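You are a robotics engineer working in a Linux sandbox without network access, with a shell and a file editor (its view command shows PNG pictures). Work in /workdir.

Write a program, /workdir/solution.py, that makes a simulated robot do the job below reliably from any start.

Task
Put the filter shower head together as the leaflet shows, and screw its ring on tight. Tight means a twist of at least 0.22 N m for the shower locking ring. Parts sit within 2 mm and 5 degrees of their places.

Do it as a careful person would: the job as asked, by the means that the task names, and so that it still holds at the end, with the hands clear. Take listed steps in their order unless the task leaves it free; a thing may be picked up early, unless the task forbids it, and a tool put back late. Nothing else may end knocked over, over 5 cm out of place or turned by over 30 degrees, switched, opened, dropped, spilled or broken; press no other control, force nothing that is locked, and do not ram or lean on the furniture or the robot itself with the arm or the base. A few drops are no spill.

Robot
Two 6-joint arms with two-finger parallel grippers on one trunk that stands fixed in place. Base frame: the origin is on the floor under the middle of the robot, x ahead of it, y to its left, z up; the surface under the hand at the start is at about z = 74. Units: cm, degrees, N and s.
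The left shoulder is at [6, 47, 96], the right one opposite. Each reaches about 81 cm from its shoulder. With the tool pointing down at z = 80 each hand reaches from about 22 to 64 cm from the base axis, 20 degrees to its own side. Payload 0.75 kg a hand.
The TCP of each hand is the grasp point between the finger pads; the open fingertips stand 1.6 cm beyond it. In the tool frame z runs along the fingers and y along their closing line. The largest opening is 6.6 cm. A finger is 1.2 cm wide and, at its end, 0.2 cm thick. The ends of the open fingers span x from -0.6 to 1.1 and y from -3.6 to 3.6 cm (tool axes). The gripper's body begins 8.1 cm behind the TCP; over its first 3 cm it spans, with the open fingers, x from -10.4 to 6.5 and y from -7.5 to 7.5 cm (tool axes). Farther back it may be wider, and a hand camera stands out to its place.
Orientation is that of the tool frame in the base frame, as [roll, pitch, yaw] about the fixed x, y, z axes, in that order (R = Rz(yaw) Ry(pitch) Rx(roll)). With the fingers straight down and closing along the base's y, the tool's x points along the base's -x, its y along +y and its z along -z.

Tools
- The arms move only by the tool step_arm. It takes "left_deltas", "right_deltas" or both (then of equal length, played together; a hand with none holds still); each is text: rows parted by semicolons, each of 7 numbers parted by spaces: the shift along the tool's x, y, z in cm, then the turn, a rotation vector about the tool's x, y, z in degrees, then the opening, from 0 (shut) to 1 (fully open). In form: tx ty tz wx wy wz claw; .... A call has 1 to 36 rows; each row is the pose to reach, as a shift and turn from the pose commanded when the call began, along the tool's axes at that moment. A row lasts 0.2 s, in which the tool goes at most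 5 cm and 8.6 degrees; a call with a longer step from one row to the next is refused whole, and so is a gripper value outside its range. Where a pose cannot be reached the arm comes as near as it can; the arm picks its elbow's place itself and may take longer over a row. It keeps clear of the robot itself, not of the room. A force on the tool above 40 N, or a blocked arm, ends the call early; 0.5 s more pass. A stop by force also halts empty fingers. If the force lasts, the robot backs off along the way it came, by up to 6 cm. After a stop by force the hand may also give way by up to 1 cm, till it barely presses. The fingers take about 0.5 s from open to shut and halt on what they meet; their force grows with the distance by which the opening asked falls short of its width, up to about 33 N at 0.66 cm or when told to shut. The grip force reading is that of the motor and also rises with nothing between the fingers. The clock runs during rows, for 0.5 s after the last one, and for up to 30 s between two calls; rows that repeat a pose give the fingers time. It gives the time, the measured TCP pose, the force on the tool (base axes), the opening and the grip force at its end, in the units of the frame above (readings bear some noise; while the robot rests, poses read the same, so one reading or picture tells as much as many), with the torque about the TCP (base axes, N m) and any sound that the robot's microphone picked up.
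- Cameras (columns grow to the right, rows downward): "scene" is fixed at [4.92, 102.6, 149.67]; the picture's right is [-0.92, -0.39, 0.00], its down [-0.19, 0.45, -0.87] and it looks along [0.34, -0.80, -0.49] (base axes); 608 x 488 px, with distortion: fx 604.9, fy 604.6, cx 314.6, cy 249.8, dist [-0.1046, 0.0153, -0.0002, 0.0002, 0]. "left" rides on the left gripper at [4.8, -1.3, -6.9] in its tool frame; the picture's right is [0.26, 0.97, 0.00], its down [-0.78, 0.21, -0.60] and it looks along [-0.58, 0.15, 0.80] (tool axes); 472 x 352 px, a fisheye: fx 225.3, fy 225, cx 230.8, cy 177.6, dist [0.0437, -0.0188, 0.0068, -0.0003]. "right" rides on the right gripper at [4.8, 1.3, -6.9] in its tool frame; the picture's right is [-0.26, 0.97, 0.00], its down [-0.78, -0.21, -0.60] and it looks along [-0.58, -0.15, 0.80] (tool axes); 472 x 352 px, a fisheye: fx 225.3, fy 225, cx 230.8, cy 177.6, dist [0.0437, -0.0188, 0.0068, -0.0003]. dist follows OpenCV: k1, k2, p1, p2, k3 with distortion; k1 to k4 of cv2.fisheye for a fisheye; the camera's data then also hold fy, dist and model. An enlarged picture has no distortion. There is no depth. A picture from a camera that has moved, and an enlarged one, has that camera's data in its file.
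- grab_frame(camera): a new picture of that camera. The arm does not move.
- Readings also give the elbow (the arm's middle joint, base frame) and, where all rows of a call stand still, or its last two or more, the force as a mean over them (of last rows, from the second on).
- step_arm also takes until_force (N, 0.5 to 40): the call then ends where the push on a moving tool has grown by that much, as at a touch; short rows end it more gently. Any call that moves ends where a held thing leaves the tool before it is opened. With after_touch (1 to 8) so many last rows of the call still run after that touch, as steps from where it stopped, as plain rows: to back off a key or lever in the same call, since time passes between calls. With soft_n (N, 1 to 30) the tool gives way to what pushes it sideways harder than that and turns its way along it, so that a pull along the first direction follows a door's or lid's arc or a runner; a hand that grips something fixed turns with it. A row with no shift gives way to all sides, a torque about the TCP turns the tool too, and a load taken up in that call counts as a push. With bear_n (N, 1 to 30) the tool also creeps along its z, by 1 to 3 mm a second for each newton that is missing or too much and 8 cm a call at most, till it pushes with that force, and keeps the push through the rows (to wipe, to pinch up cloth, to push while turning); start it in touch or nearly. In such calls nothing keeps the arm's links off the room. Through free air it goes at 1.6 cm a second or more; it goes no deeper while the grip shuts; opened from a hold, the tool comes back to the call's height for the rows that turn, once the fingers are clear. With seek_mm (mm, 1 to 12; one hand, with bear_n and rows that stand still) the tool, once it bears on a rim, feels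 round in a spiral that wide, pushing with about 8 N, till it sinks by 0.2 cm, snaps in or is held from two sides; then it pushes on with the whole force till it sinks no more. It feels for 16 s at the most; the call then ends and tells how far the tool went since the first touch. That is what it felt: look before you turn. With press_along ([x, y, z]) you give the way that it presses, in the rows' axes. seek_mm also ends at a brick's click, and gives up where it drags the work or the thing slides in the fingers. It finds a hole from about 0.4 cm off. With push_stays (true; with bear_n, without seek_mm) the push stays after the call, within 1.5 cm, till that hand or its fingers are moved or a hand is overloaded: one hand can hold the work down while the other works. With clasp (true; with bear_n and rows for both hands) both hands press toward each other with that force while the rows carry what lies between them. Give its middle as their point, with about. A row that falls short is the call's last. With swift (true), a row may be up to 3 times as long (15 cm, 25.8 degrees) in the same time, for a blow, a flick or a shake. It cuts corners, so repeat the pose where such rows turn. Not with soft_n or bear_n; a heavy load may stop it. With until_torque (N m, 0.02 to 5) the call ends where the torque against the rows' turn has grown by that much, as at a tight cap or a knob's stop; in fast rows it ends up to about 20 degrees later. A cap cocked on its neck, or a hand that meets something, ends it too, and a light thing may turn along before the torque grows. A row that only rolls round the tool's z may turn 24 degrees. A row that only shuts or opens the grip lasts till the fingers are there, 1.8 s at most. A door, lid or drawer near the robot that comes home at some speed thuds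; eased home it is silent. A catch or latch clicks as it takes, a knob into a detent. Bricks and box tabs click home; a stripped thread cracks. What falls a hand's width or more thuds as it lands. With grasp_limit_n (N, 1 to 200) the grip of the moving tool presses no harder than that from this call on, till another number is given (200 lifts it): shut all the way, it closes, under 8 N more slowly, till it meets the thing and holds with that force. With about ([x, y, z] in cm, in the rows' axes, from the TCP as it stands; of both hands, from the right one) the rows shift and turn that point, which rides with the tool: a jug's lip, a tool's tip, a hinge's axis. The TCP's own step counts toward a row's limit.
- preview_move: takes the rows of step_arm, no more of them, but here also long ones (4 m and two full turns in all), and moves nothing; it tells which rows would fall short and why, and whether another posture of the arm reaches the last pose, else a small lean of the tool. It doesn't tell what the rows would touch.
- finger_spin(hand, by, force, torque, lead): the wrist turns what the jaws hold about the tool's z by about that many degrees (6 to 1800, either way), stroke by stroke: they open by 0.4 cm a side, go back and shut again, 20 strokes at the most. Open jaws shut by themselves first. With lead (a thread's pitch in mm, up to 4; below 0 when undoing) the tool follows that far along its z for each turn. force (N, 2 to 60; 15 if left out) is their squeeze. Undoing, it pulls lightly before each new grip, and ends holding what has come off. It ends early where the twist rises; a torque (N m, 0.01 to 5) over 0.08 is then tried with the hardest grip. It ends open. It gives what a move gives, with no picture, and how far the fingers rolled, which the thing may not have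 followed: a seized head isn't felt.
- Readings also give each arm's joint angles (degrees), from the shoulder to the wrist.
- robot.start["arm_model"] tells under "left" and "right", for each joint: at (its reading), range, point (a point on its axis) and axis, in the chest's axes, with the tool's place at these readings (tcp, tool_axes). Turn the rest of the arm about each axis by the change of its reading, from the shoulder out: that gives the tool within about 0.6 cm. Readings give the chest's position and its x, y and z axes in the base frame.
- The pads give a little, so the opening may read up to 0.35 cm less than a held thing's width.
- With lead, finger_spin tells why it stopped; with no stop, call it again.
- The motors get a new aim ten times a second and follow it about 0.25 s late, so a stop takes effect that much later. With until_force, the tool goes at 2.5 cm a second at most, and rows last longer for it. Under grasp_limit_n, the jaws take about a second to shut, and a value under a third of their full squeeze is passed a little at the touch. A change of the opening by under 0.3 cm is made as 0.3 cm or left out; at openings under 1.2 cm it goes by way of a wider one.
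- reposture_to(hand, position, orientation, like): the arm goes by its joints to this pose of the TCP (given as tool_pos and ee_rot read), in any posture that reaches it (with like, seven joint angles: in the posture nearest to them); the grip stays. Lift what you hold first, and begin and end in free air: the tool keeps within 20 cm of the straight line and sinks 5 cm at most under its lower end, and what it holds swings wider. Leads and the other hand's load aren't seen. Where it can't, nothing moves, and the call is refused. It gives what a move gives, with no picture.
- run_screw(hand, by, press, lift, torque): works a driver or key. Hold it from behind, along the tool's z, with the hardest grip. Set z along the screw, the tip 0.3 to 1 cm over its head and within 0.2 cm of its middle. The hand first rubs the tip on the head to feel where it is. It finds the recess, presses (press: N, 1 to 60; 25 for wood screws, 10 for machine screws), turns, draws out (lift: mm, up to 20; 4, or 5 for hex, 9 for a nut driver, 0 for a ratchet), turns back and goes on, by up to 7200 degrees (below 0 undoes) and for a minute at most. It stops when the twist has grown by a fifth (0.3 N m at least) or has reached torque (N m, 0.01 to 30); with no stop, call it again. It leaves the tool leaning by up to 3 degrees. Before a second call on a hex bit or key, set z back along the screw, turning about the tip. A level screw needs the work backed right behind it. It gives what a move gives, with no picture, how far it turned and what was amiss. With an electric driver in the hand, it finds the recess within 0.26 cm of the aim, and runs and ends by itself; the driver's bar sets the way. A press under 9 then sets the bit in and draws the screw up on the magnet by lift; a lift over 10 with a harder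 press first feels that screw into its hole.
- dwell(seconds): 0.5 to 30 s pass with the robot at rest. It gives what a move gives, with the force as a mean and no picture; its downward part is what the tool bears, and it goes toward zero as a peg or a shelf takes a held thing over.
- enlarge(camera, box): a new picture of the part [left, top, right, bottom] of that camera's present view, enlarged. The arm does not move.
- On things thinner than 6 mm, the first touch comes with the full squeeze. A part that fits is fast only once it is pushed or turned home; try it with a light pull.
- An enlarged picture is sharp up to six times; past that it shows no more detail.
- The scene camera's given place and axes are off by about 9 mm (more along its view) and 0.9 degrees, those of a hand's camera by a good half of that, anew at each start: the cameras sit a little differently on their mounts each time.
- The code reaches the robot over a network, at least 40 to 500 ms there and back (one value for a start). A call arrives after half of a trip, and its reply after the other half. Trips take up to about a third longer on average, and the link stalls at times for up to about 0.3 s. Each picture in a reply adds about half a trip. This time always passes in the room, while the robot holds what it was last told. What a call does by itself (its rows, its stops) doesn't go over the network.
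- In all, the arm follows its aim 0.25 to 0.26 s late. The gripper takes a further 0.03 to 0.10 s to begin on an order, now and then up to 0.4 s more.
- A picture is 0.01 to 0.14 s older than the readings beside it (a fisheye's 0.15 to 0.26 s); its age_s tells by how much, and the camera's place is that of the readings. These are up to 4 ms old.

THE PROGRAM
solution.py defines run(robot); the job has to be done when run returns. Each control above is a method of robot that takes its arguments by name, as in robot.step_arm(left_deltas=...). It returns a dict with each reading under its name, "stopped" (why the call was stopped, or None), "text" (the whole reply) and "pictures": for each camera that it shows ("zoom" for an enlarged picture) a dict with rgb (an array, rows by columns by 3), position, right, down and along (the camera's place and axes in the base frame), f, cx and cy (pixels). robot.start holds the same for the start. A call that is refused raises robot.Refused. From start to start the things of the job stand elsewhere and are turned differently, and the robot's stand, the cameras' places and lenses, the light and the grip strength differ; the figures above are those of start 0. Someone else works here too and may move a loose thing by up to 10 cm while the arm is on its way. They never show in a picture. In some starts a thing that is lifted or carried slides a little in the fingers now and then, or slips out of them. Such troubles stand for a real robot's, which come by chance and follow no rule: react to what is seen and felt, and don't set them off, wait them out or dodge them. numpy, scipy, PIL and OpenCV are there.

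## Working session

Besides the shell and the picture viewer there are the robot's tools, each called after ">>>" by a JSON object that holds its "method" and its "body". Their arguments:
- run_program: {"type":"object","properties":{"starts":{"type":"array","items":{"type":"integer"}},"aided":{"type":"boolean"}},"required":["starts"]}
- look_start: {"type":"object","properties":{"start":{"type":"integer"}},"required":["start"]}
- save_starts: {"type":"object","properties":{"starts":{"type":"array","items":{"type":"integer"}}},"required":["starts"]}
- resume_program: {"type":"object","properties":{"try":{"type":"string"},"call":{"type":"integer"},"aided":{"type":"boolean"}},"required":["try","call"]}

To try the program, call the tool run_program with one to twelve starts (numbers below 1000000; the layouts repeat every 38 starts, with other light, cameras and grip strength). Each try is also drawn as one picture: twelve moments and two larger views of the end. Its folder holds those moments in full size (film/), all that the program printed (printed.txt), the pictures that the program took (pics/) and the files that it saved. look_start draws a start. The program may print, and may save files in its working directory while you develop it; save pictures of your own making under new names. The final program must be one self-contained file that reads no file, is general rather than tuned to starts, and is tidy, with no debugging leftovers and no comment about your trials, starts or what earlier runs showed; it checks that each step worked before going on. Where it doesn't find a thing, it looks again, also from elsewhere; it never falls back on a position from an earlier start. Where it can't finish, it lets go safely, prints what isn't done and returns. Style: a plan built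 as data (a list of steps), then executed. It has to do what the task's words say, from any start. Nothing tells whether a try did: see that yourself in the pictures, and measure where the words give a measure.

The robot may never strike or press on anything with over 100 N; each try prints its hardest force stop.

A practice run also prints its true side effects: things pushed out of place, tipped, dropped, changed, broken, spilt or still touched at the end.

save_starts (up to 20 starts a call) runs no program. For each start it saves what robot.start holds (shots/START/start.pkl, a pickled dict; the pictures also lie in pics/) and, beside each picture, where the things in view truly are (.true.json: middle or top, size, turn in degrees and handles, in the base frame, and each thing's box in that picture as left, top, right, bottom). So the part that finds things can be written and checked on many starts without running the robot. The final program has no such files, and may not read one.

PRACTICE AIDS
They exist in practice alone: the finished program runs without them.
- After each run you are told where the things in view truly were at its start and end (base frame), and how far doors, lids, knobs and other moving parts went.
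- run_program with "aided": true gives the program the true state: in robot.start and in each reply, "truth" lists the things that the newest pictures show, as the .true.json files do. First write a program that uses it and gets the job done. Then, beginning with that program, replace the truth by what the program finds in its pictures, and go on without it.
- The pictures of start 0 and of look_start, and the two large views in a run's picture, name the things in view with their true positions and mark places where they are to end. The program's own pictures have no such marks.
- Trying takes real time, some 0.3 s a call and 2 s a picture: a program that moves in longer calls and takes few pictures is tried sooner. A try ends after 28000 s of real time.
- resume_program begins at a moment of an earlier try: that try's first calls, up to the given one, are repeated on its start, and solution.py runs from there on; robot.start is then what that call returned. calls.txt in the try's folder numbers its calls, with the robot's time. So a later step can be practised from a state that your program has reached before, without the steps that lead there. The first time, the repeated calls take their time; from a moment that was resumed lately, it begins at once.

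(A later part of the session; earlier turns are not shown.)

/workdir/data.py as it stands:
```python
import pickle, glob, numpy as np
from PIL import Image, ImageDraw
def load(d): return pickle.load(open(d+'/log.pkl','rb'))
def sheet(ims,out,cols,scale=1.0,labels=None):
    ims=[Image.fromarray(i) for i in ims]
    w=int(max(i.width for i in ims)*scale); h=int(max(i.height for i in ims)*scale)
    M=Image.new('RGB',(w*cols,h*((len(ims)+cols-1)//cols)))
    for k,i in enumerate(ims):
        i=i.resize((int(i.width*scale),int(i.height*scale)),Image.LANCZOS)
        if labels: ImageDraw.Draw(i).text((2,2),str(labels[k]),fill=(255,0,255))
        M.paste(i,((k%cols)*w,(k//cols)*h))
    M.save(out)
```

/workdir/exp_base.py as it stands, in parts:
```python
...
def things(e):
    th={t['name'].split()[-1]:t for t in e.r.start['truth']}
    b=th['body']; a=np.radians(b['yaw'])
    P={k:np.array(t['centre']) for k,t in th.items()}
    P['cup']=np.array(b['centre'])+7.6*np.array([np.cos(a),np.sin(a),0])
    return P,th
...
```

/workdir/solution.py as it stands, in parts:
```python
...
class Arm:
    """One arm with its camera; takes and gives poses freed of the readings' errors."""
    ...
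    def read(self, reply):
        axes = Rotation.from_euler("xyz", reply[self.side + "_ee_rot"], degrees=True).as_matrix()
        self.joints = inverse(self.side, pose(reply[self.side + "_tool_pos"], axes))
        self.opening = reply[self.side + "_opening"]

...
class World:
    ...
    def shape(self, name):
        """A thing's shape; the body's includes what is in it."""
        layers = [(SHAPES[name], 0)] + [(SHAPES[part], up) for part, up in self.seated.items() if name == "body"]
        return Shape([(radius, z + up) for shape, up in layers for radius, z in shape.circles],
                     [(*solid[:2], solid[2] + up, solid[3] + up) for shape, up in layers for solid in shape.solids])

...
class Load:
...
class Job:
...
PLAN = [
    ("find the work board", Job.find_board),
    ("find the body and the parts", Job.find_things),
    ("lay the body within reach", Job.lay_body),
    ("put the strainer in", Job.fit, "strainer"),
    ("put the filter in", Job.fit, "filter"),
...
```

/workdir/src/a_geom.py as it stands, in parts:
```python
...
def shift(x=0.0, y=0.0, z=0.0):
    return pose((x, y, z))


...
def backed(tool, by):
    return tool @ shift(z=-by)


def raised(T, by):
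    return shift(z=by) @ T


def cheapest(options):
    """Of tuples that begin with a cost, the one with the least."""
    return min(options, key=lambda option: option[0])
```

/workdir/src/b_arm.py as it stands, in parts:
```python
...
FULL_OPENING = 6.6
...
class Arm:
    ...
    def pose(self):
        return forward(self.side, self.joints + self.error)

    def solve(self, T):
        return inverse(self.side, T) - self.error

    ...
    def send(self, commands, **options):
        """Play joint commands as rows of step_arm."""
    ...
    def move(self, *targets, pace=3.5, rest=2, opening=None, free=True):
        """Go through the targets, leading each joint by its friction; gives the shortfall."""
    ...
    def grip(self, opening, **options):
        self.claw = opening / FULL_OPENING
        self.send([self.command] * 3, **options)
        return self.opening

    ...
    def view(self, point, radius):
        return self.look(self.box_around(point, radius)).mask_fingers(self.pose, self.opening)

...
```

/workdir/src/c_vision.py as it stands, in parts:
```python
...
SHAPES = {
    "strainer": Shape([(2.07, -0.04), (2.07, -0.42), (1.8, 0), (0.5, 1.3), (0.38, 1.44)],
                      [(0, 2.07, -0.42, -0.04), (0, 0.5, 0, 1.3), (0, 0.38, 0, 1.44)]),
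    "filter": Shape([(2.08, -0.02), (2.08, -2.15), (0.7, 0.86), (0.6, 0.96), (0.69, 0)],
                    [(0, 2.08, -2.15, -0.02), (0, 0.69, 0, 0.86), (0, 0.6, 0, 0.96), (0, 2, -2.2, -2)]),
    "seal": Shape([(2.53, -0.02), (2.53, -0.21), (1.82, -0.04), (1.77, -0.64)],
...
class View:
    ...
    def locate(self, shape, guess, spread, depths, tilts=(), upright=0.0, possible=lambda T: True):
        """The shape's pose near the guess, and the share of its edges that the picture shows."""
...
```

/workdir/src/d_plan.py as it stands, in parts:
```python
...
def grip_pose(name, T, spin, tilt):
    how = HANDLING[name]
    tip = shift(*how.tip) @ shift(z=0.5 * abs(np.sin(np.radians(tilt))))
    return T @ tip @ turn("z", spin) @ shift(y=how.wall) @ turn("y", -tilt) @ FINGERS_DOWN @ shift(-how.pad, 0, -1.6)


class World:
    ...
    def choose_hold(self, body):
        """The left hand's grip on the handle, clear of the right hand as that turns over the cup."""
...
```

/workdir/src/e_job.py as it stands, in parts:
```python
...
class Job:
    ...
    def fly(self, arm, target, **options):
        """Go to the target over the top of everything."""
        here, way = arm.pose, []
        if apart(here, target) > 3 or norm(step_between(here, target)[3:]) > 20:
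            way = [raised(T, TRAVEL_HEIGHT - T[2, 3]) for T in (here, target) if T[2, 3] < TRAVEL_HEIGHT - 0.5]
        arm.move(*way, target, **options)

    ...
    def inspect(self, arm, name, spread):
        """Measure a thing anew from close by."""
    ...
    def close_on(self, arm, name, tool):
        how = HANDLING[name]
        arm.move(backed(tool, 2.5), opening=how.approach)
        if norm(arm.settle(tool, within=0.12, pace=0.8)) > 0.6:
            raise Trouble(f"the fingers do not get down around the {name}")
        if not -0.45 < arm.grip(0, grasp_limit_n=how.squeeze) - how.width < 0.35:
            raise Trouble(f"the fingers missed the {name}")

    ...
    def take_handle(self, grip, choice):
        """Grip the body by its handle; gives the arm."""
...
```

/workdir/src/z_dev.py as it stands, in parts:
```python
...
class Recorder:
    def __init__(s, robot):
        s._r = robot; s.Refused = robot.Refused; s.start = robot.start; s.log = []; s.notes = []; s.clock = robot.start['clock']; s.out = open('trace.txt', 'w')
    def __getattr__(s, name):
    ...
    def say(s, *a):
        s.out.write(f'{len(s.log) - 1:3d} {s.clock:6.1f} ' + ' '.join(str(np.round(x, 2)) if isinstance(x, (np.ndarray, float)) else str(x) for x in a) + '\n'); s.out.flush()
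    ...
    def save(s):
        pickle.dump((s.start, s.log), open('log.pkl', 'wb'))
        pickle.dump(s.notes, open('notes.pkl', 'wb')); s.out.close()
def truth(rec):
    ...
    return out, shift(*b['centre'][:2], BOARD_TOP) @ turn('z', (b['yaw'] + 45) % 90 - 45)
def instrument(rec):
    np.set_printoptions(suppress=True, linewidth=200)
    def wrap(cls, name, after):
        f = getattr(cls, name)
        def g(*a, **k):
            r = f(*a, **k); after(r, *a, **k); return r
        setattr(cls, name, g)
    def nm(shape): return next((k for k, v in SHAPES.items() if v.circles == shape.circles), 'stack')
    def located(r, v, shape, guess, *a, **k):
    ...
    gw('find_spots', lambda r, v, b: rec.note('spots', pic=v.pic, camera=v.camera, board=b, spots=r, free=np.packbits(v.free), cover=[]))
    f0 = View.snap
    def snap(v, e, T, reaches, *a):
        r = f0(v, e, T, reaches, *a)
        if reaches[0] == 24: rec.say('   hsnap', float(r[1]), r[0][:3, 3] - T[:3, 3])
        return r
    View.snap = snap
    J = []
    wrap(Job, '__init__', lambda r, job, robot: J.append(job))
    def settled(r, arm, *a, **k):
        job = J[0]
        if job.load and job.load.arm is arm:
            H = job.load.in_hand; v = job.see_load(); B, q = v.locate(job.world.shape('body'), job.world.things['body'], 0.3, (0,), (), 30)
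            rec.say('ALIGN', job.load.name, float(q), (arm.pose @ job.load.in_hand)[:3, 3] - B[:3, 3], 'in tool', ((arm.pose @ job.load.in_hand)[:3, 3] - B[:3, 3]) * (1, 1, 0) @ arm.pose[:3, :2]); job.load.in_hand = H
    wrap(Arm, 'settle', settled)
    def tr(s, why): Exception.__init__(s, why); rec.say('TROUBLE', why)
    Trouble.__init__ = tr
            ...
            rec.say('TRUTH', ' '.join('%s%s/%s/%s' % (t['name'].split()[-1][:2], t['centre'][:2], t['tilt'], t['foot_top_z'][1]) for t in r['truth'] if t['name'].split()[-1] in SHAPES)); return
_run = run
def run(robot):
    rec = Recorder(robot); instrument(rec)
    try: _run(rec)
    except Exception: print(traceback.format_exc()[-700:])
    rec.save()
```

View /workdir/runs/015_start5/film.png

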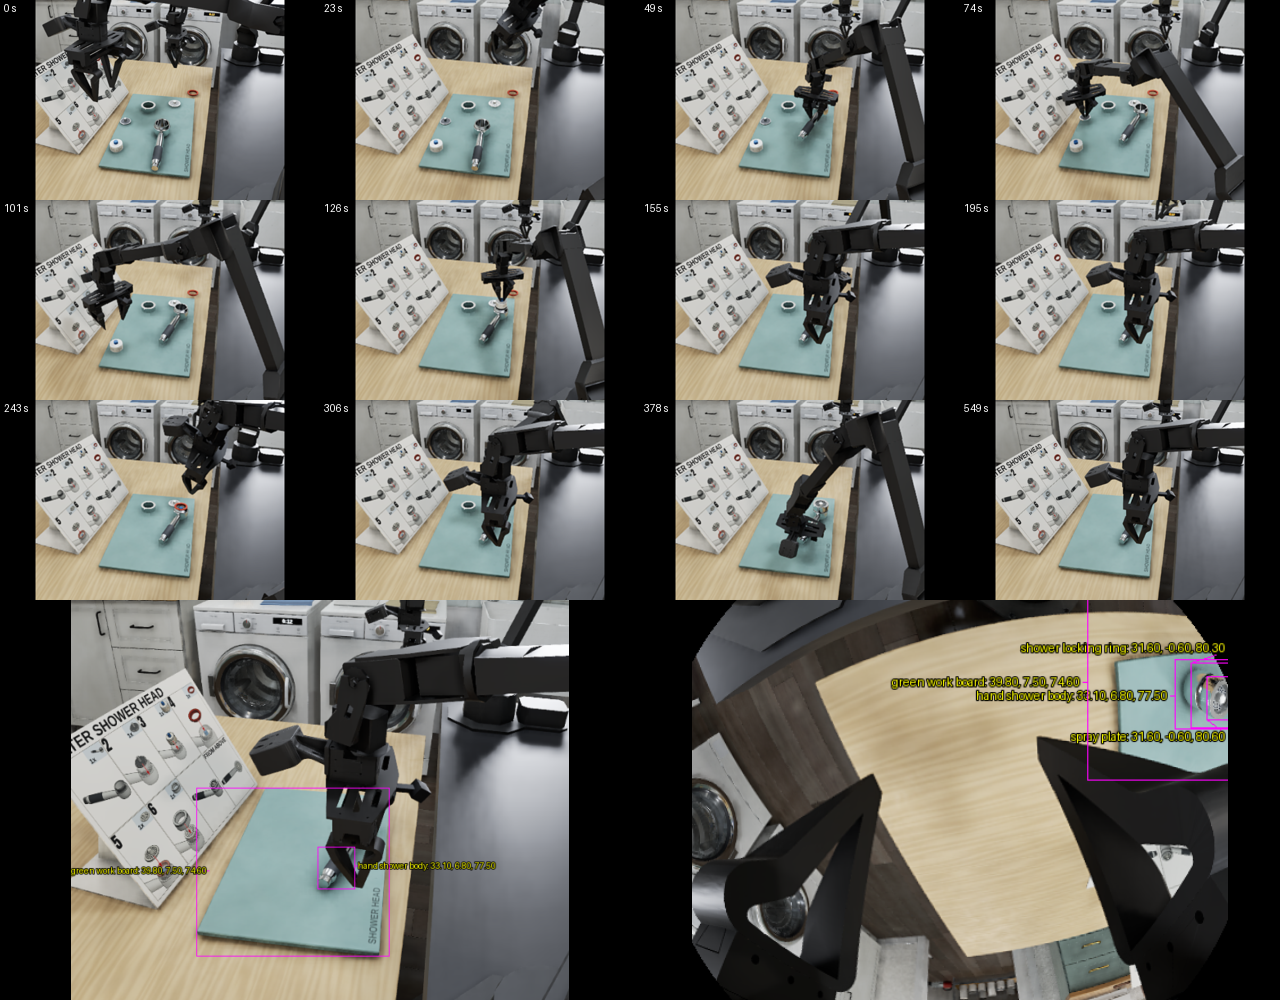

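```bash
cd /workdir; awk '$1>=209' runs/015_start5/trace.txt | cut -c1-200 | grep -v finger_spin; python3 - <<'E'
from dev import *
st,log=load('runs/015_start5')
for i,(n,k,r) in enumerate(log):
    if i>=238 and n!='enlarge': print(i,n,r['clock'],r['right_tool_pos'],r['right_ee_rot'],r['right_joint angles'],r['right_opening'])
ims=[r['pictures']['zoom']['rgb'] for i,(n,k,r) in enumerate(log) if n=='enlarge' and i>=216]
sheet(ims,'pics/m.png',4,0.7,[str(i) for i,(n,k,r) in enumerate(log) if n=='enlarge' and i>=216])
E
```

```text
209  337.2       move r [32.3 -0.3 85.4] miss [0.13 0.08 0.17] q [61. 35. 78. -1. 60.  0.] 
210  337.2    fit ring 0.69 [32.24 -0.2  84.75] [0.  0.6] moved [-0.   -0.    0.01]
210  337.2    held ring [-0.09 -0.02  0.5 ] [-10.2  -0.3]
210  337.2    fit stack 0.54 [32.36 -0.16 79.51] [-0.  -0.1] moved [-0.01 -0.04  0.06]
211  340.3       move r [32.2 -0.3 83. ] miss [ 0.04 -0.21 -0.29] q [61. 37. 79. -2. 56.  6.] 
212  342.0       move r [32.2 -0.3 83. ] miss [0.06 0.01 0.02] q [61. 37. 79. -2. 56.  6.] 
213  343.5       move r [32.2 -0.3 83. ] miss [0.05 0.05 0.08] q [61. 37. 79. -2. 56.  6.] 
214  345.0       move r [32.2 -0.3 82.9] miss [-0.08  0.12  0.02] q [61. 37. 79. -3. 56.  7.] 
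215  346.5       move r [32.2 -0.3 82.9] miss [ 0.15 -0.14  0.05] q [61. 37. 79. -2. 56.  6.] 
216  346.5    fit ring 0.71 [32.21  0.   82.38] [ 0.2 -0.2] moved [-0.01  0.    0.  ]
216  346.5    held ring [-0.08 -0.01  0.5 ] [-10.3  -0.1]
216  346.5    fit stack 0.61 [32.39 -0.07 79.42] [ 0.2 -0.1] moved [ 0.03  0.09 -0.08]
216  346.5 ALIGN ring 0.61 [-0.18  0.08  2.96] in tool [0.04 0.19]
217  350.3       move r [32.2 -0.3 81.7] miss [-0.07 -0.1  -0.35] q [61. 38. 80. -2. 55.  7.] [0.5, 3.1, 4.6]
218  352.4       move r [32.2 -0.3 81.2] miss [-0.12 -0.06 -0.46] q [61. 39. 80. -2. 54.  7.] [-2.3, -2.5, 9.6]
219  354.1    grip right 6.58 -> 6.6 0.0
220  355.6       move r [32.4 -0.2 84.4] miss [-0.11  0.1   0.16] q [61. 36. 78. -3. 58.  6.] [-0.7, -0.9, -7.8]
221  357.1       move r [32.5 -0.3 87. ] miss [-0.03  0.07  0.05] q [61. 34. 77. -3. 62.  6.] 
222  359.0       move r [32.4 -0.2 86.5] miss [-0.13 -0.05 -0.12] q [60. 42. 63. -1. 78. -1.] 
223  359.0    fit ring 0.55 [32.43 -0.23 81.27] [ 1.  -0.4] moved [ 0.07 -0.07  0.17]
223  359.0 SEAT ring True
223  359.0 TRUTH bo[33.2, 6.9]/0/79.8 st[31.7, -0.6]/0/77.7 fi[31.7, -0.5]/0/79.5 se[31.7, -0.6]/0/80.1 pl[31.7, -0.5]/0/81.5 ri[31.7, -0.6]/0/81.3
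223  359.0 choose body left (0, 20)
224  363.6       move r [ 28. -36.  98.] miss [ 0.29 -0.08 -0.52] q [ 26. -21. 126.   0.  77.  26.] 
225  367.0       move l [30.6  3.5 93.5] miss [-0.17 -0.07  0.62] q [-60.  31.  70.  -4.  81. -33.] 
226  367.0    fit stack 0.57 [32.92  0.08 79.78] [-0.3  0.2] moved [0.56 0.24 0.27]
227  367.0    handle 0.74 -99.0
227  367.0 choose body left (180, -30)
228  373.7       move l [35.7 17.9 82.7] miss [ 0.09  0.41 -0.17] q [-31.  21. 116. -50.  42. -82.] 
229  373.7    hsnap 0.79 [ 0.29 -0.05  0.  ]
230  375.9       move l [35.8 16.1 79.6] miss [-0.39 -0.13 -0.26] q [-33.  26. 114. -53.  39. -78.] 
231  378.2       move l [35.6 14.9 77.5] miss [ 0.3  -0.09  0.07] q [-35.  30. 114. -58.  35. -75.] 
232  379.9       move l [35.6 14.9 77.5] miss [-0.01  0.    0.02] q [-35.  30. 113. -57.  35. -76.] 
233  381.5    grip left 0.0 -> 2.67 28.1
234  385.2       move r [33.2  0.  88.7] miss [-0.19  0.03  0.99] q [59. 44. 57. -0. 83. -2.] 
235  385.2    fit stack 0.62 [32.44 -0.21 79.7 ] [-0.1  0. ] moved [-0.77 -0.24 -0.07]
236  387.9       move r [32.4 -0.2 85.1] miss [-0.03  0.15  0.2 ] q [60. 43. 64. -1. 76. -9.] 
237  387.9    fit stack 0.64 [32.48 -0.18 79.57] [-0.4 -0. ] moved [ 0.04  0.03 -0.14]
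238  390.2       move r [32.5 -0.2 84.3] miss [-0.01  0.08 -0.1 ] q [60. 43. 64. -1. 75. -3.] 
239  392.5       move r [32.5 -0.2 81.8] miss [ 0.05 -0.28 -0.14] q [60. 45. 65. -0. 72. -3.] 
240  394.2       move r [32.5 -0.2 81.8] miss [-0.05  0.31  0.32] q [60. 45. 66. -0. 71. -3.] 
241  395.9       move r [32.5 -0.2 81.8] miss [ 0.02  0.04 -0.  ] q [60. 45. 66. -1. 72. -3.] 
242  397.8    grip right 0.0 -> 5.8 13.2
251  532.4    grip right 6.6 -> 6.6 0.0
252  533.8       move r [32.7 -0.4 79.9] miss [-0.01  0.08  0.25] q [ 59.  49.  64.   3.  73. 134.] [-1.5, -1.4, -7.3]
253  535.7       move r [32.7 -0.5 87. ] miss [-0.    0.17 -0.05] q [ 59.  43.  60.   2.  83. 134.] 
254  537.4    grip left 3.57 -> 3.54 0.0
255  538.9       move l [35.5 14.9 80.4] miss [ 0.1   0.04 -0.46] q [-34.  25. 113. -53.  40. -79.] [-1.4, -0.8, -8.0]
256  540.6       move l [35.5 14.8 87. ] miss [ 0.24  0.15 -0.37] q [-34.  17. 111. -46.  48. -88.] 
257  544.9       move r [ 28. -36.  98.] miss [ 0.23  0.13 -0.15] q [ 26. -21. 127.   0.  76.  25.] 
258  548.6       move l [28. 36. 98.] miss [ 0.18 -0.06 -0.43] q [-26. -20. 125.  -4.  76. -30.] 
238 step_arm 390.2 [32.21, -1.53, 84.56] [-179.6, -3.1, -116.2] [60.3, 43.5, 0.0, 64.3, -0.6, 75.3, -3.5] 6.6
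239 step_arm 392.5 [32.16, -1.17, 82.1] [-179.7, -2.5, -116.5] [60.4, 45.6, 0.0, 65.2, -0.4, 71.7, -3.0] 6.6
240 step_arm 394.2 [32.24, -1.76, 81.65] [-179.9, -3.3, -117.0] [60.0, 45.6, 0.0, 66.1, -0.3, 71.6, -3.0] 6.6
241 step_arm 395.9 [32.18, -1.49, 81.97] [-179.6, -3.0, -116.8] [60.3, 45.6, 0.0, 65.7, -0.5, 71.8, -2.8] 6.6
242 step_arm 397.8 [32.24, -1.4, 82.1] [-179.5, -2.7, -116.8] [60.3, 45.4, 0.0, 65.6, -0.7, 71.7, -2.7] 5.8
243 finger_spin 454.4 [32.47, -1.34, 77.75] [-178.6, 2.3, 63.7] [59.4, 49.5, 0.0, 66.6, 1.3, 66.2, 175.1] 5.8
245 finger_spin 480.1 [32.65, -1.32, 76.96] [-177.3, 3.0, 73.7] [59.1, 51.4, 0.0, 64.7, 2.0, 67.5, 164.6] 6.58
247 finger_spin 504.8 [32.38, -1.66, 77.07] [-175.1, 2.9, 94.7] [58.9, 51.7, 0.0, 63.9, 2.4, 69.6, 143.3] 6.6
249 finger_spin 530.2 [32.37, -1.64, 77.1] [-174.1, 1.7, 103.6] [58.7, 51.8, 0.0, 63.8, 3.2, 69.8, 133.9] 6.58
251 step_arm 532.4 [32.36, -1.64, 77.11] [-174.1, 1.7, 103.6] [58.7, 51.8, 0.0, 63.7, 3.2, 69.8, 133.9] 6.6
252 step_arm 533.8 [32.37, -1.73, 79.85] [-174.1, 1.8, 103.8] [58.7, 49.0, 0.0, 63.5, 3.0, 72.9, 133.9] 6.6
253 step_arm 535.7 [32.38, -1.92, 87.27] [-174.4, 2.1, 103.9] [58.7, 43.2, 0.0, 59.7, 2.5, 82.6, 134.4] 6.6
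254 step_arm 537.4 [32.41, -1.9, 87.37] [-174.5, 2.0, 103.9] [58.7, 43.1, 0.0, 59.6, 2.5, 82.6, 134.4] 6.6
255 step_arm 538.9 [32.41, -1.86, 87.45] [-174.5, 2.0, 103.9] [58.7, 43.1, 0.0, 59.5, 2.5, 82.7, 134.4] 6.6
256 step_arm 540.6 [32.42, -1.83, 87.52] [-174.6, 1.9, 104.0] [58.7, 43.0, 0.0, 59.4, 2.5, 82.7, 134.4] 6.6
257 step_arm 544.9 [26.64, -36.96, 97.97] [-179.5, -1.8, -179.3] [25.7, -21.1, 0.0, 127.0, 0.3, 76.0, 24.9] 6.6
258 step_arm 548.6 [26.58, -37.02, 97.92] [-179.4, -1.9, -179.3] [25.7, -21.2, 0.0, 127.1, 0.3, 76.1, 24.9] 6.6
```

View /workdir/pics/m.png

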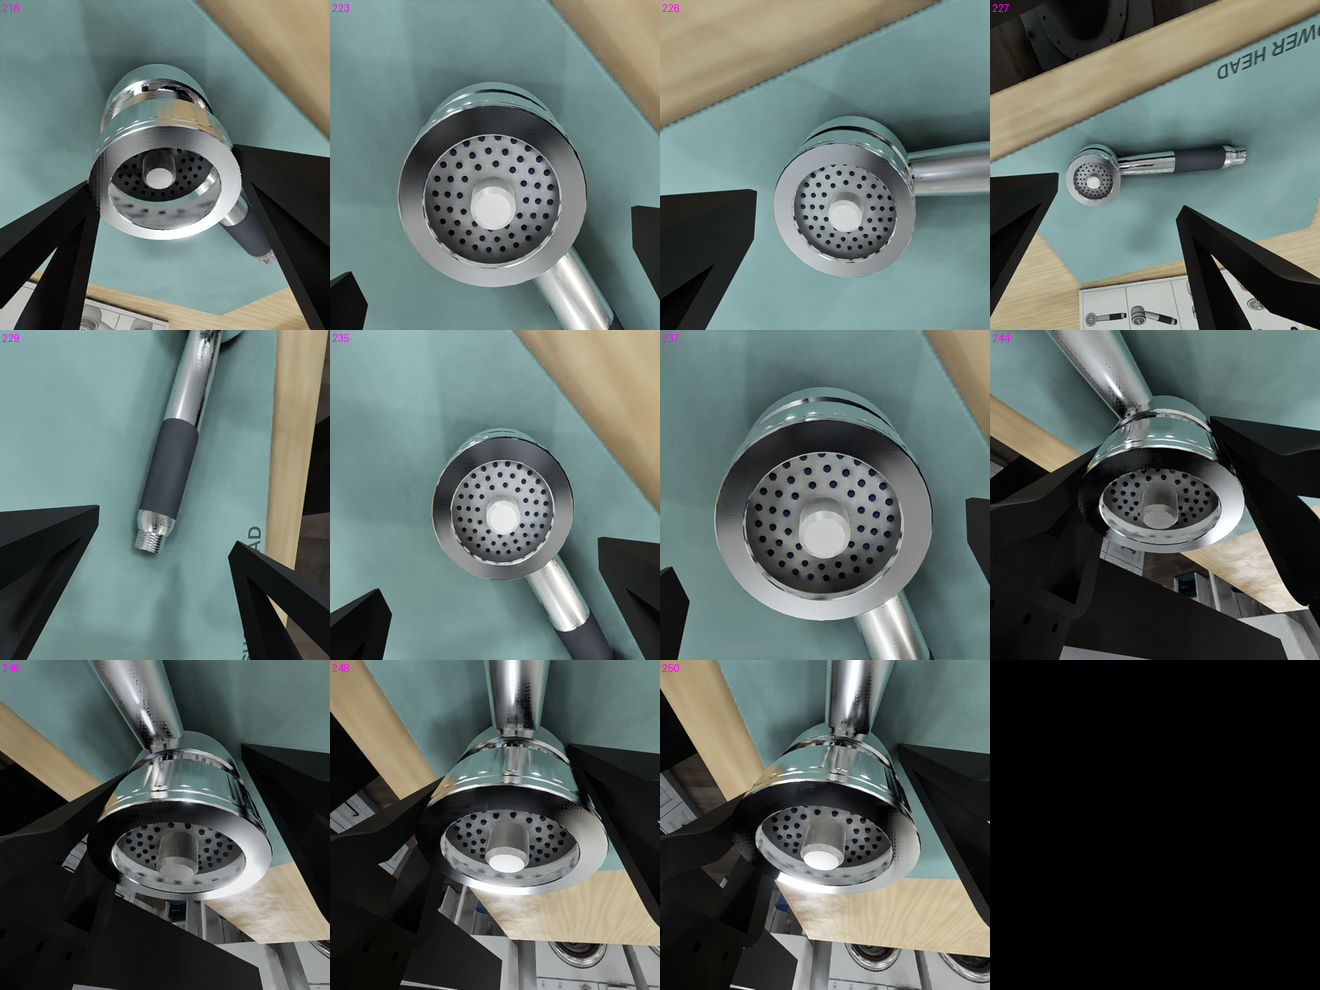

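```bash
cd /workdir; sed -n '1,3p;232,246p' runs/015_start5/calls.txt | cut -c1-160; cat exp_base.py | head -40; grep -n "mount" runs/015_start5/trace.txt; grep calib runs/015_start5/trace.txt
```

```text
1 2.1 s step_arm
2 2.5 s enlarge
3 5.6 s step_arm
232 378.2 s step_arm
233 379.9 s step_arm
234 381.5 s step_arm
235 385.2 s step_arm
236 385.6 s enlarge
237 387.9 s step_arm
238 388.3 s enlarge
239 390.2 s step_arm
240 392.5 s step_arm
241 394.2 s step_arm
242 395.9 s step_arm
243 397.8 s step_arm
244 454.4 s finger_spin
245 454.9 s enlarge
246 480.1 s finger_spin
import time, pickle, numpy as np
from PIL import Image
from scipy.spatial.transform import Rotation as Rot
def pose(r,h):
    return np.array(r[h+'_tool_pos'],float), Rot.from_euler('xyz',r[h+'_ee_rot'],degrees=True).as_matrix()
def down(yaw=0,tilt=0):
    return Rot.from_euler('z',yaw,degrees=True).as_matrix()@Rot.from_euler('y',-tilt,degrees=True).as_matrix()@np.diag([-1.,1,-1])
class E:
    def __init__(s,robot):
        s.r=robot; s.last=robot.start; s.log=[]; s.grip={'left':1,'right':1}
    def call(s,name,**k):
        t=time.time()
        r=getattr(s.r,name)(**k)
        if 'left_tool_pos' in r: s.last=r
        s.log.append((name,k,r))
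        return r
    def go(s,h,p,R,g=None,step=2.5,hold=1,**k):
        p0,R0=pose(s.last,h)
        if g is not None: s.grip[h]=g
        d=R0.T@(np.array(p)-p0); w=Rot.from_matrix(R0.T@R).as_rotvec(degrees=True)
        n=int(max(1,np.ceil(np.linalg.norm(d)/step),np.ceil(np.linalg.norm(w)/7)))
        rows=[np.r_[d*min(1,i/n),w*min(1,i/n),s.grip[h]] for i in range(1,n+1+hold)]
        r=s.call('step_arm',**{h+'_deltas':';'.join(' '.join('%.3f'%v for v in x) for x in rows)},**k)
        p1,R1=pose(r,h)
        print('go',h,'err',(p1-p).round(2),Rot.from_matrix(R1@R.T).as_rotvec(degrees=True).round(1),r['stopped'],r[h+'_contact_force'],r[h+'_torque'],r[h+'_joint angles'],r['clock'],list(r['pictures']))
        return r
    def save(s):
        pickle.dump((s.r.start,s.log),open('log.pkl','wb'))
def proj(c,P):
    import cv2
    v=np.array([c['right'],c['down'],c['along']])@(np.array(P,float)-c['position'])
    x,y=v[:2]/v[2]; r=np.hypot(x,y)
    if c.get('model')=='fisheye':
        t=np.arctan2(np.hypot(*v[:2]),v[2]);k=c['dist']; td=t*(1+k[0]*t**2+k[1]*t**4+k[2]*t**6+k[3]*t**8); u=v[:2]/np.hypot(*v[:2])*td
    elif 'dist' in c:
        k=c['dist']; u=np.array([x,y])*(1+k[0]*r*r+k[1]*r**4)
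    else: u=np.array([x,y])
    return np.array([c['f']*u[0]+c['cx'],c.get('fy',c['f'])*u[1]+c['cy']]),np.linalg.norm(v)
def zoom(e,cam,P,half):
    c=dict(e.r.start['pictures'][cam])
2:  1    2.1 mount right True [ 4.96  1.14 -7.22]
4:  3    5.6 mount left True [ 4.63 -1.31 -6.91]
  5    8.8    calib left [-0.   -0.07 -0.02  5.13 -0.79  1.74] [41.42  9.68 75.22] [0.3 0.1]
  7   11.9    calib right [ 0.   -0.27 -0.15  0.57 -2.13  0.5 ] [40.4   7.23 75.25] [0.2 0.3]
  7   11.9    calib left [-1.09  0.56 -0.46  4.91 -1.25  2.36] [40.9   8.49 75.21] [0.1 0.1]
  7   11.9    calib right [ 0.17  1.39 -1.19  0.59 -3.13  0.57] [40.87  8.39 75.22] [-0.  0.]
 37   65.6    calib left [-0.69  0.33 -0.24  4.34 -1.46  3.31] [52.26  8.53 75.59] [ 0.  -0.2]
 58  104.2    calib left [-0.61  0.25 -0.12  4.24 -1.6   3.53] [50.2  22.82 77.4 ] [ 0.3 -0.2]
173  271.4    calib right [ 0.19  0.79 -0.86  0.55 -2.9   0.66] [36.3  -8.04 75.58] [-0.1 -0. ]
199  318.0    calib right [ 0.25  0.65 -0.9   0.46 -2.64  0.81] [45.95 -2.43 77.  ] [-0.3 -0.4]
```

```bash
cd /workdir; for s in 0 2 18; do echo == $s; grep -E "ALIGN|SEAT|TRUTH|TROUBLE|held seal|step_arm" runs/015_start$s/trace.txt | cut -c1-200; done
```

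```text
== 0
 93  171.3 ALIGN strainer 0.39 [-1.07 -0.74  0.95] in tool [1.26 0.31]
100  184.2 SEAT strainer True
100  184.2 TRUTH bo[35.9, 4.9]/0/79.8 st[37.2, -2.5]/0/77.7 fi[59.1, 15.2]/0/78.4 se[48.7, -16.4]/25/76.6 pl[31.0, 2.7]/32/78.4 ri[45.1, -6.1]/0/77.1
117  217.0 ALIGN filter 0.58 [ 0.   -0.01  2.42] in tool [-0.01 -0.01]
124  233.6 SEAT filter True
124  233.6 TRUTH bo[35.9, 4.9]/0/79.8 st[37.2, -2.6]/0/77.7 fi[37.2, -2.6]/0/79.5 se[48.7, -16.4]/25/76.6 pl[31.0, 2.7]/32/78.4 ri[45.1, -6.1]/0/77.1
135  258.2    held seal [ 0.3  -2.24  1.39] [-1.2  3.8]
137  261.2    held seal [ 0.31 -2.22  1.35] [-0.8  2.9]
143  271.1    held seal [ 0.32 -2.2   1.35] [-1.1  3.9]
143  271.1 ALIGN seal 0.56 [-0.09 -0.01  1.16] in tool [0.05 0.07]
150  283.0 SEAT seal False
150  283.0 TRUTH bo[35.9, 4.9]/0/79.8 st[37.2, -2.6]/0/77.7 fi[37.2, -2.6]/0/79.5 se[37.2, -2.6]/0/80.1 pl[31.0, 2.7]/32/78.4 ri[45.1, -6.1]/0/77.1
150  283.0 TROUBLE the seal is not seated
188  332.2 TROUBLE the body is not where it was
231  377.4 TROUBLE the seal is not where it was
287  447.3 SEAT seal False
287  447.3 TRUTH bo[35.9, 4.9]/0/79.8 st[37.2, -2.6]/0/77.7 fi[37.2, -2.6]/0/79.5 se[37.2, -2.6]/0/80.1 pl[31.0, 2.7]/32/78.4 ri[45.1, -6.1]/0/77.1
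287  447.3 TROUBLE not found: seal
343  515.9 SEAT seal False
343  515.9 TRUTH bo[35.9, 4.9]/0/79.8 st[37.2, -2.6]/0/77.7 fi[37.2, -2.6]/0/79.5 se[37.2, -2.6]/0/80.1 pl[31.0, 2.7]/32/78.4 ri[45.1, -6.1]/0/77.1
343  515.9 TROUBLE not found: seal
381  565.8 TROUBLE the seal is not where it was
== 2
 39   56.5 ALIGN strainer 0.6 [-0.01 -0.    0.93] in tool [0.   0.01]
 46   67.8 SEAT strainer True
 46   67.8 TRUTH bo[35.4, 5.7]/0/79.8 st[35.5, -1.9]/0/77.7 fi[51.0, 7.8]/0/78.4 se[32.1, -20.7]/0/76.0 pl[31.7, -29.1]/12/76.8 ri[34.8, -12.3]/0/77.1
 65   98.3 ALIGN filter 0.6 [ 0.09 -0.07  2.59] in tool [-0.1   0.04]
 72  110.5 SEAT filter True
 72  110.5 TRUTH bo[35.4, 5.6]/0/79.8 st[35.6, -2.0]/0/77.7 fi[35.5, -2.0]/0/79.5 se[32.1, -20.7]/0/76.0 pl[31.7, -29.1]/12/76.8 ri[34.8, -12.3]/0/77.1
 84  131.9    held seal [ 0.34 -2.24  1.4 ] [0.3 2.9]
 86  134.0    held seal [ 0.35 -2.23  1.38] [0.2 2.8]
 92  142.1    held seal [ 0.34 -2.23  1.39] [0.5 2.7]
 92  142.1 ALIGN seal 0.67 [0.13 0.15 1.17] in tool [-0.19 -0.03]
 99  151.6 SEAT seal False
 99  151.6 TRUTH bo[35.4, 5.6]/0/79.8 st[35.6, -2.0]/0/77.7 fi[35.5, -2.0]/0/79.5 se[35.2, -2.0]/7/80.7 pl[31.7, -29.1]/12/76.8 ri[34.8, -12.3]/0/77.1
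 99  151.6 TROUBLE the seal is not seated
160  204.1 SEAT seal False
160  204.1 TRUTH bo[35.4, 5.6]/0/79.8 st[35.6, -2.0]/0/77.7 fi[35.5, -2.0]/0/79.5 se[35.2, -2.0]/7/80.7 pl[31.7, -29.1]/12/76.8 ri[34.8, -12.3]/0/77.1
162  209.2 TROUBLE the seal is not where it was
219  257.7 SEAT seal False
219  257.7 TRUTH bo[35.4, 5.6]/0/79.8 st[35.6, -2.0]/0/77.7 fi[35.5, -2.0]/0/79.5 se[35.2, -2.0]/7/80.7 pl[31.7, -29.1]/12/76.8 ri[34.8, -12.3]/0/77.1
221  264.1 TROUBLE the seal is not where it was
278  313.1 SEAT seal False
278  313.1 TRUTH bo[35.4, 5.6]/0/79.8 st[35.6, -2.0]/0/77.7 fi[35.5, -2.0]/0/79.5 se[35.2, -2.0]/7/80.7 pl[31.7, -29.1]/12/76.8 ri[34.8, -12.3]/0/77.1
280  319.3 TROUBLE the seal is not where it was
== 18
 56   85.5 ALIGN strainer 0.6 [-0.01 -0.07  0.69] in tool [ 0.06 -0.04]
 63   96.2 SEAT strainer True
 63   96.2 TRUTH bo[31.5, 7.7]/0/79.8 st[33.2, 0.2]/0/77.7 fi[49.2, -10.7]/0/78.4 se[52.6, -19.2]/0/76.0 pl[38.3, -28.2]/0/75.8 ri[35.0, -10.2]/0/77.1
 82  123.2 ALIGN filter 0.6 [-0.08 -0.01  2.57] in tool [0.06 0.06]
 89  134.9 SEAT filter True
 89  134.9 TRUTH bo[31.5, 7.7]/0/79.8 st[33.3, 0.4]/0/77.7 fi[33.2, 0.3]/0/79.5 se[52.6, -19.2]/0/76.0 pl[38.3, -28.2]/0/75.8 ri[35.0, -10.2]/0/77.1
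100  154.4    held seal [ 0.35 -2.23  1.43] [-0.3  4.1]
102  156.6    held seal [ 0.36 -2.22  1.41] [-0.6  3.8]
108  164.6    held seal [ 0.36 -2.2   1.4 ] [-0.6  3.9]
108  164.6 ALIGN seal 0.61 [-0.06 -0.08  1.22] in tool [0.1  0.01]
115  173.7 SEAT seal False
115  173.7 TRUTH bo[31.5, 7.7]/0/79.8 st[33.3, 0.4]/0/77.7 fi[33.2, 0.3]/0/79.5 se[33.2, 0.5]/6/80.7 pl[38.3, -28.2]/0/75.8 ri[35.0, -10.2]/0/77.1
115  173.7 TROUBLE the seal is not seated
127  191.6    held seal [ 0.34 -2.23  1.34] [-0.3  4.1]
129  193.5    held seal [ 0.35 -2.22  1.32] [-0.4  4. ]
134  199.9    held seal [ 0.35 -2.21  1.31] [-0.3  4. ]
134  199.9 ALIGN seal 0.62 [-0.06 -0.04  1.18] in tool [0.06 0.02]
141  209.0 SEAT seal False
141  209.0 TRUTH bo[31.4, 7.6]/0/79.8 st[33.1, 0.2]/0/77.7 fi[33.0, 0.2]/0/79.5 se[33.0, 0.2]/0/80.1 pl[38.3, -28.2]/0/75.8 ri[35.0, -10.2]/0/77.1
141  209.0 TROUBLE the seal is not seated
197  254.7 SEAT seal False
197  254.7 TRUTH bo[31.4, 7.6]/0/79.8 st[33.1, 0.2]/0/77.7 fi[33.0, 0.2]/0/79.5 se[33.0, 0.2]/0/80.1 pl[38.3, -28.2]/0/75.8 ri[35.0, -10.2]/0/77.1
197  254.7 TROUBLE not found: seal
250  298.8 SEAT seal False
250  298.8 TRUTH bo[31.4, 7.6]/0/79.8 st[33.1, 0.2]/0/77.7 fi[33.0, 0.2]/0/79.5 se[33.0, 0.2]/0/80.1 pl[38.3, -28.2]/0/75.8 ri[35.0, -10.2]/0/77.1
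250  298.8 TROUBLE not found: seal
305  344.0 SEAT seal False
305  344.0 TRUTH bo[31.4, 7.6]/0/79.8 st[33.1, 0.2]/0/77.7 fi[33.0, 0.2]/0/79.5 se[33.0, 0.2]/0/80.1 pl[38.3, -28.2]/0/75.8 ri[35.0, -10.2]/0/77.1
305  344.0 TROUBLE not found: seal
```

```bash
cd /workdir; python3 - <<'E'
s=open('src/z_dev.py').read()
s=s.replace("""        pickle.dump(s.notes, open('notes.pkl', 'wb')); s.out.close()""","""        pickle.dump(s.notes, open('notes.pkl', 'wb')); pickle.dump(s.states, open('states.pkl', 'wb')); s.out.close()""")
s=s.replace("s.notes = []; ","s.notes = []; s.states = {}; ")
s=s.replace("def instrument(rec):","""RESUME = None
def snapshot(job):
    arms = [{k: (dict(v, rgb=np.zeros(v['rgb'].shape[:2] + (0,))) if k == 'lens' else v) for k, v in vars(a).items() if k != 'robot'} for a in job.arms]
    return pickle.dumps(dict(arms=arms, world={k: v for k, v in vars(job.world).items() if k not in ('left', 'right')},
        load=job.load and (job.load.arm.side, job.load.name, job.load.in_hand), holder=job.holder and job.holder.side,
        job={k: v for k, v in vars(job).items() if k not in ('robot', 'arms', 'left', 'right', 'world', 'load', 'holder')}))
def restore(job, blob):
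    s = pickle.loads(blob); job.arms = [Arm.__new__(Arm), Arm.__new__(Arm)]; job.left, job.right = job.arms
    for a, d in zip(job.arms, s['arms']): vars(a).update(d, robot=job.robot)
    job.world.left, job.world.right = job.arms; vars(job.world).update(s['world']); vars(job).update(s['job'])
    job.load = s['load'] and Load(getattr(job, s['load'][0]), *s['load'][1:]); job.holder = s['holder'] and getattr(job, s['holder'])
def instrument(rec):""")
s=s.replace("""    wrap(Job, '__init__', lambda r, job, robot: J.append(job))""","""    def born(r, job, robot):
        J.append(job)
        if RESUME: restore(job, RESUME)
    wrap(Job, '__init__', born)
    def staged(title, action):
        def g(job, *a):
            n = len(rec.log); rec.states.setdefault(n, snapshot(job)); r = action(job, *a)
            if len(rec.log) > n: rec.say('DONE', title, 'from call', n)
            return r
        return g
    PLAN[:] = [(t, staged(t, f), *a) for t, f, *a in PLAN]""")
s=s.replace("""_run = run
def run(robot):
    rec = Recorder(robot); instrument(rec)""","""_run = run
def run(robot):
    if RESUME and 'pictures' in robot.start:
        for d, side in zip(pickle.loads(RESUME)['arms'], ('left', 'right')): robot.start['pictures'].setdefault(side, d['lens'])
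    rec = Recorder(robot); instrument(rec)""")
open('src/z_dev.py','w').write(s)
E
cat > mk.py <<'E'
"""mk.py [run call [extra.py]] : dev build, optionally resuming from a saved state"""
import sys,glob,pickle,base64,zlib
s=''.join(open(f).read() for f in sorted(glob.glob('src/[a-z]_*.py')))
if len(sys.argv)>2:
    b=pickle.load(open(f'runs/{sys.argv[1]}/states.pkl','rb'))[int(sys.argv[2])]
    s+=f"\nimport base64,zlib\nRESUME = zlib.decompress(base64.b64decode({base64.b64encode(zlib.compress(b))!r}))\n"
    for f in sys.argv[3:]: s+=open(f).read()
open('solution.py','w').write(s)
E
cat > rp.py <<'E'
# replay an old run's log through its own code, to get the states
import sys,pickle,re
d='runs/'+sys.argv[1]; src=open(d+'/solution.py').read().split('# ======== development only')[0]
exec(src); exec(open('src/z_dev.py').read())
st,log=pickle.load(open(d+'/log.pkl','rb'))
class Fake:
    Refused=KeyError; start=st; n=0
    def __getattr__(s,name):
        def call(**k):
            n,kk,r=log[s.n]; assert n==name,(s.n,n,name); s.n+=1; return r
        return call
f=Fake(); job=Job(f); states={}
class Stop(Exception): pass
def staged(action):
    def g(job,*a):
        states.setdefault(f.n,snapshot(job)); pickle.dump(states,open(d+'/states.pkl','wb')); print(f.n,end=' ',flush=True); return action(job,*a)
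    return g
PLAN[:]=[(t,staged(a),*b) for t,a,*b in PLAN]
_run(f)
E
time python3 rp.py 015_start5
```

```text
0 8 16 34 Traceback (most recent call last):
  File "/workdir/rp.py", line 19, in <module>
    _run(f)
    ~~~~^^^
  File "<string>", line 1269, in run
  File "/workdir/rp.py", line 16, in g
    states.setdefault(f.n,snapshot(job)); pickle.dump(states,open(d+'/states.pkl','wb')); print(f.n,end=' ',flush=True); return action(job,*a)
                                                                                                                                ~~~~~~^^^^^^^^
  File "<string>", line 1190, in fit
  File "<string>", line 1106, in insert
  File "<string>", line 227, in move
  File "<string>", line 208, in send
  File "/workdir/rp.py", line 10, in call
    n,kk,r=log[s.n]; assert n==name,(s.n,n,name); s.n+=1; return r
                            ^^^^^^^
AssertionError: (47, 'enlarge', 'step_arm')

real	0m10.765s
user	0m10.448s
sys	0m0.349s
```

```bash
cd /workdir; cat > rp.py <<'E'
import sys,pickle,re,os
d='/workdir/runs/'+sys.argv[1]; exec(open(d+'/solution.py').read())
z=open('src/z_dev.py').read(); exec(z[z.index('def snapshot'):z.index('def restore')])
st,log=pickle.load(open(d+'/log.pkl','rb')); os.chdir('/tmp')
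class Fake:
    Refused=KeyError; start=st; n=0
    def __getattr__(s,name):
        def call(**k):
            n,kk,r=log[s.n]; assert n==name,(s.n,n,name); s.n+=1; return r
        return call
f=Fake(); states={}
def staged(action):
    def g(job,*a):
        states.setdefault(f.n,snapshot(job)); pickle.dump(states,open(d+'/states.pkl','wb')); print(f.n,end=' ',flush=True); return action(job,*a)
    return g
PLAN[:]=[(t,staged(a),*b) for t,a,*b in PLAN]
rec=Recorder(f); instrument(rec); _run(rec)
E
time python3 rp.py 015_start5
```

```text
0 8 16 34 55 78 Could not put the seal in: the seal is not seated
106 106 170 170 170 170 170 196 224 251 
real	0m40.964s
user	0m40.791s
sys	0m0.557s
```

```bash
cd /workdir; cat > xs1.py <<'E'
def ringtruth(rec, arm):
    r = rec.enlarge(camera='right', box=[130,60,330,260])
    rec.say('RT', [(t['name'][-4:], t['centre'], t['yaw'], t['tilt'], t['foot_top_z']) for t in r['truth'] if 'ring' in t['name'] or 'body' in t['name']])
def screw(self):
    world, arm, rec = self.world, self.right, self.robot
    self.holder = self.take_handle("handle", lambda arms: world.choose_hold(world.things["body"]))
    spin = cheapest((abs(arm.solve(grip_pose("ring", world.things["body"], spin, 0))[5] + 150), spin) for spin in range(0, 360, 10))[1]
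    ring = lambda: grip_pose("ring", raised(world.things["body"], world.seated["ring"]), spin, 0) @ shift(0.1)
    self.fly(arm, backed(ring(), 7), rest=3, opening=FULL_OPENING); self.inspect(arm, "body", 3)
    for stroke in range(6):
        arm.move(backed(ring(), 3.5), rest=3, opening=FULL_OPENING)
        v = arm.view(world.things["body"][:3, 3], 5); v.cover = []
        R, q = v.locate(SHAPES["ring"], raised(world.things["body"], world.seated["ring"]), 1, (-1, 0, 1), (), 30)
        world.things["body"][:2, 3] = R[:2, 3]; world.seated["ring"] = R[2, 3] - world.things["body"][2, 3]
        self.close_on(arm, "ring", ring())
        ringtruth(rec, arm)
        arm.move(raised(arm.pose, -0.4), free=False)
        for k in range(4):
            q = arm.command + (0, 0, 0, 0, 0, 75)
            stop = arm.send([q, q, q], until_torque=0.3)
            r = rec.log[-1][2]
            rec.say('ROLL', stop, arm.command[5], arm.joints, arm.pose[:3, 3], r['right_torque'], r['right_contact_force'], r['left_torque'], r['right_opening'], r['right_grip_force'], r['text'][-150:].replace('\n', '|'))
            ringtruth(rec, arm)
            if stop: break
        arm.grip(FULL_OPENING)
        arm.move(raised(arm.pose, 3), pace=1.2, rest=0, free=False)
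        if stop and stroke > 2: break
    self.tight = True
PLAN[8] = ('screw', screw)
E
python3 mk.py 015_start5 224 xs1.py; python3 -c "import solution"
```

```text
(no output)
```

>>> {"method": "resume_program", "body": {"try": "015_start5", "call": 224, "aided": true}}

```text
start 5: the program ran to its end; ended at 600 s after 121 calls; force stops 0; side effects: none; picture: runs/016_start5/film.png
truly, at the start (base frame, cm): hand shower body middle [35.7, 18.5, 77.5], turned -84.0 degrees; mesh strainer middle [51.3, 7.7, 76.1], turned -174.0 degrees; bead filter middle [49.4, 22.0, 76.8], turned 169.0 degrees; shower seal middle [29.0, -21.2, 74.4], turned -73.0 degrees; spray plate middle [35.4, -8.5, 76.1], turned 166.0 degrees; shower locking ring middle [45.2, -2.9, 76.2], turned -79.0 degrees; green work board middle [39.8, 7.5, 74.6], turned -86.0 degrees; shower head leaflet middle [69.0, 5.2, 87.3], turned -94.0 degrees; boat funnel middle [39.5, 68.5, 76.2], turned -90.0 degrees
truly, at the end (base frame, cm): hand shower body middle [33.0, 6.4, 77.5], turned -92.0 degrees; mesh strainer middle [32.7, -1.2, 76.7], turned 173.0 degrees; bead filter middle [32.7, -1.2, 77.9], turned 146.0 degrees; spray plate middle [32.7, -1.1, 80.6], turned 142.0 degrees; shower locking ring middle [32.7, -1.2, 79.7], turned -76.0 degrees; green work board middle [39.8, 7.5, 74.6], turned -86.0 degrees; boat funnel middle [39.5, 68.5, 76.2], turned -90.0 degrees
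```

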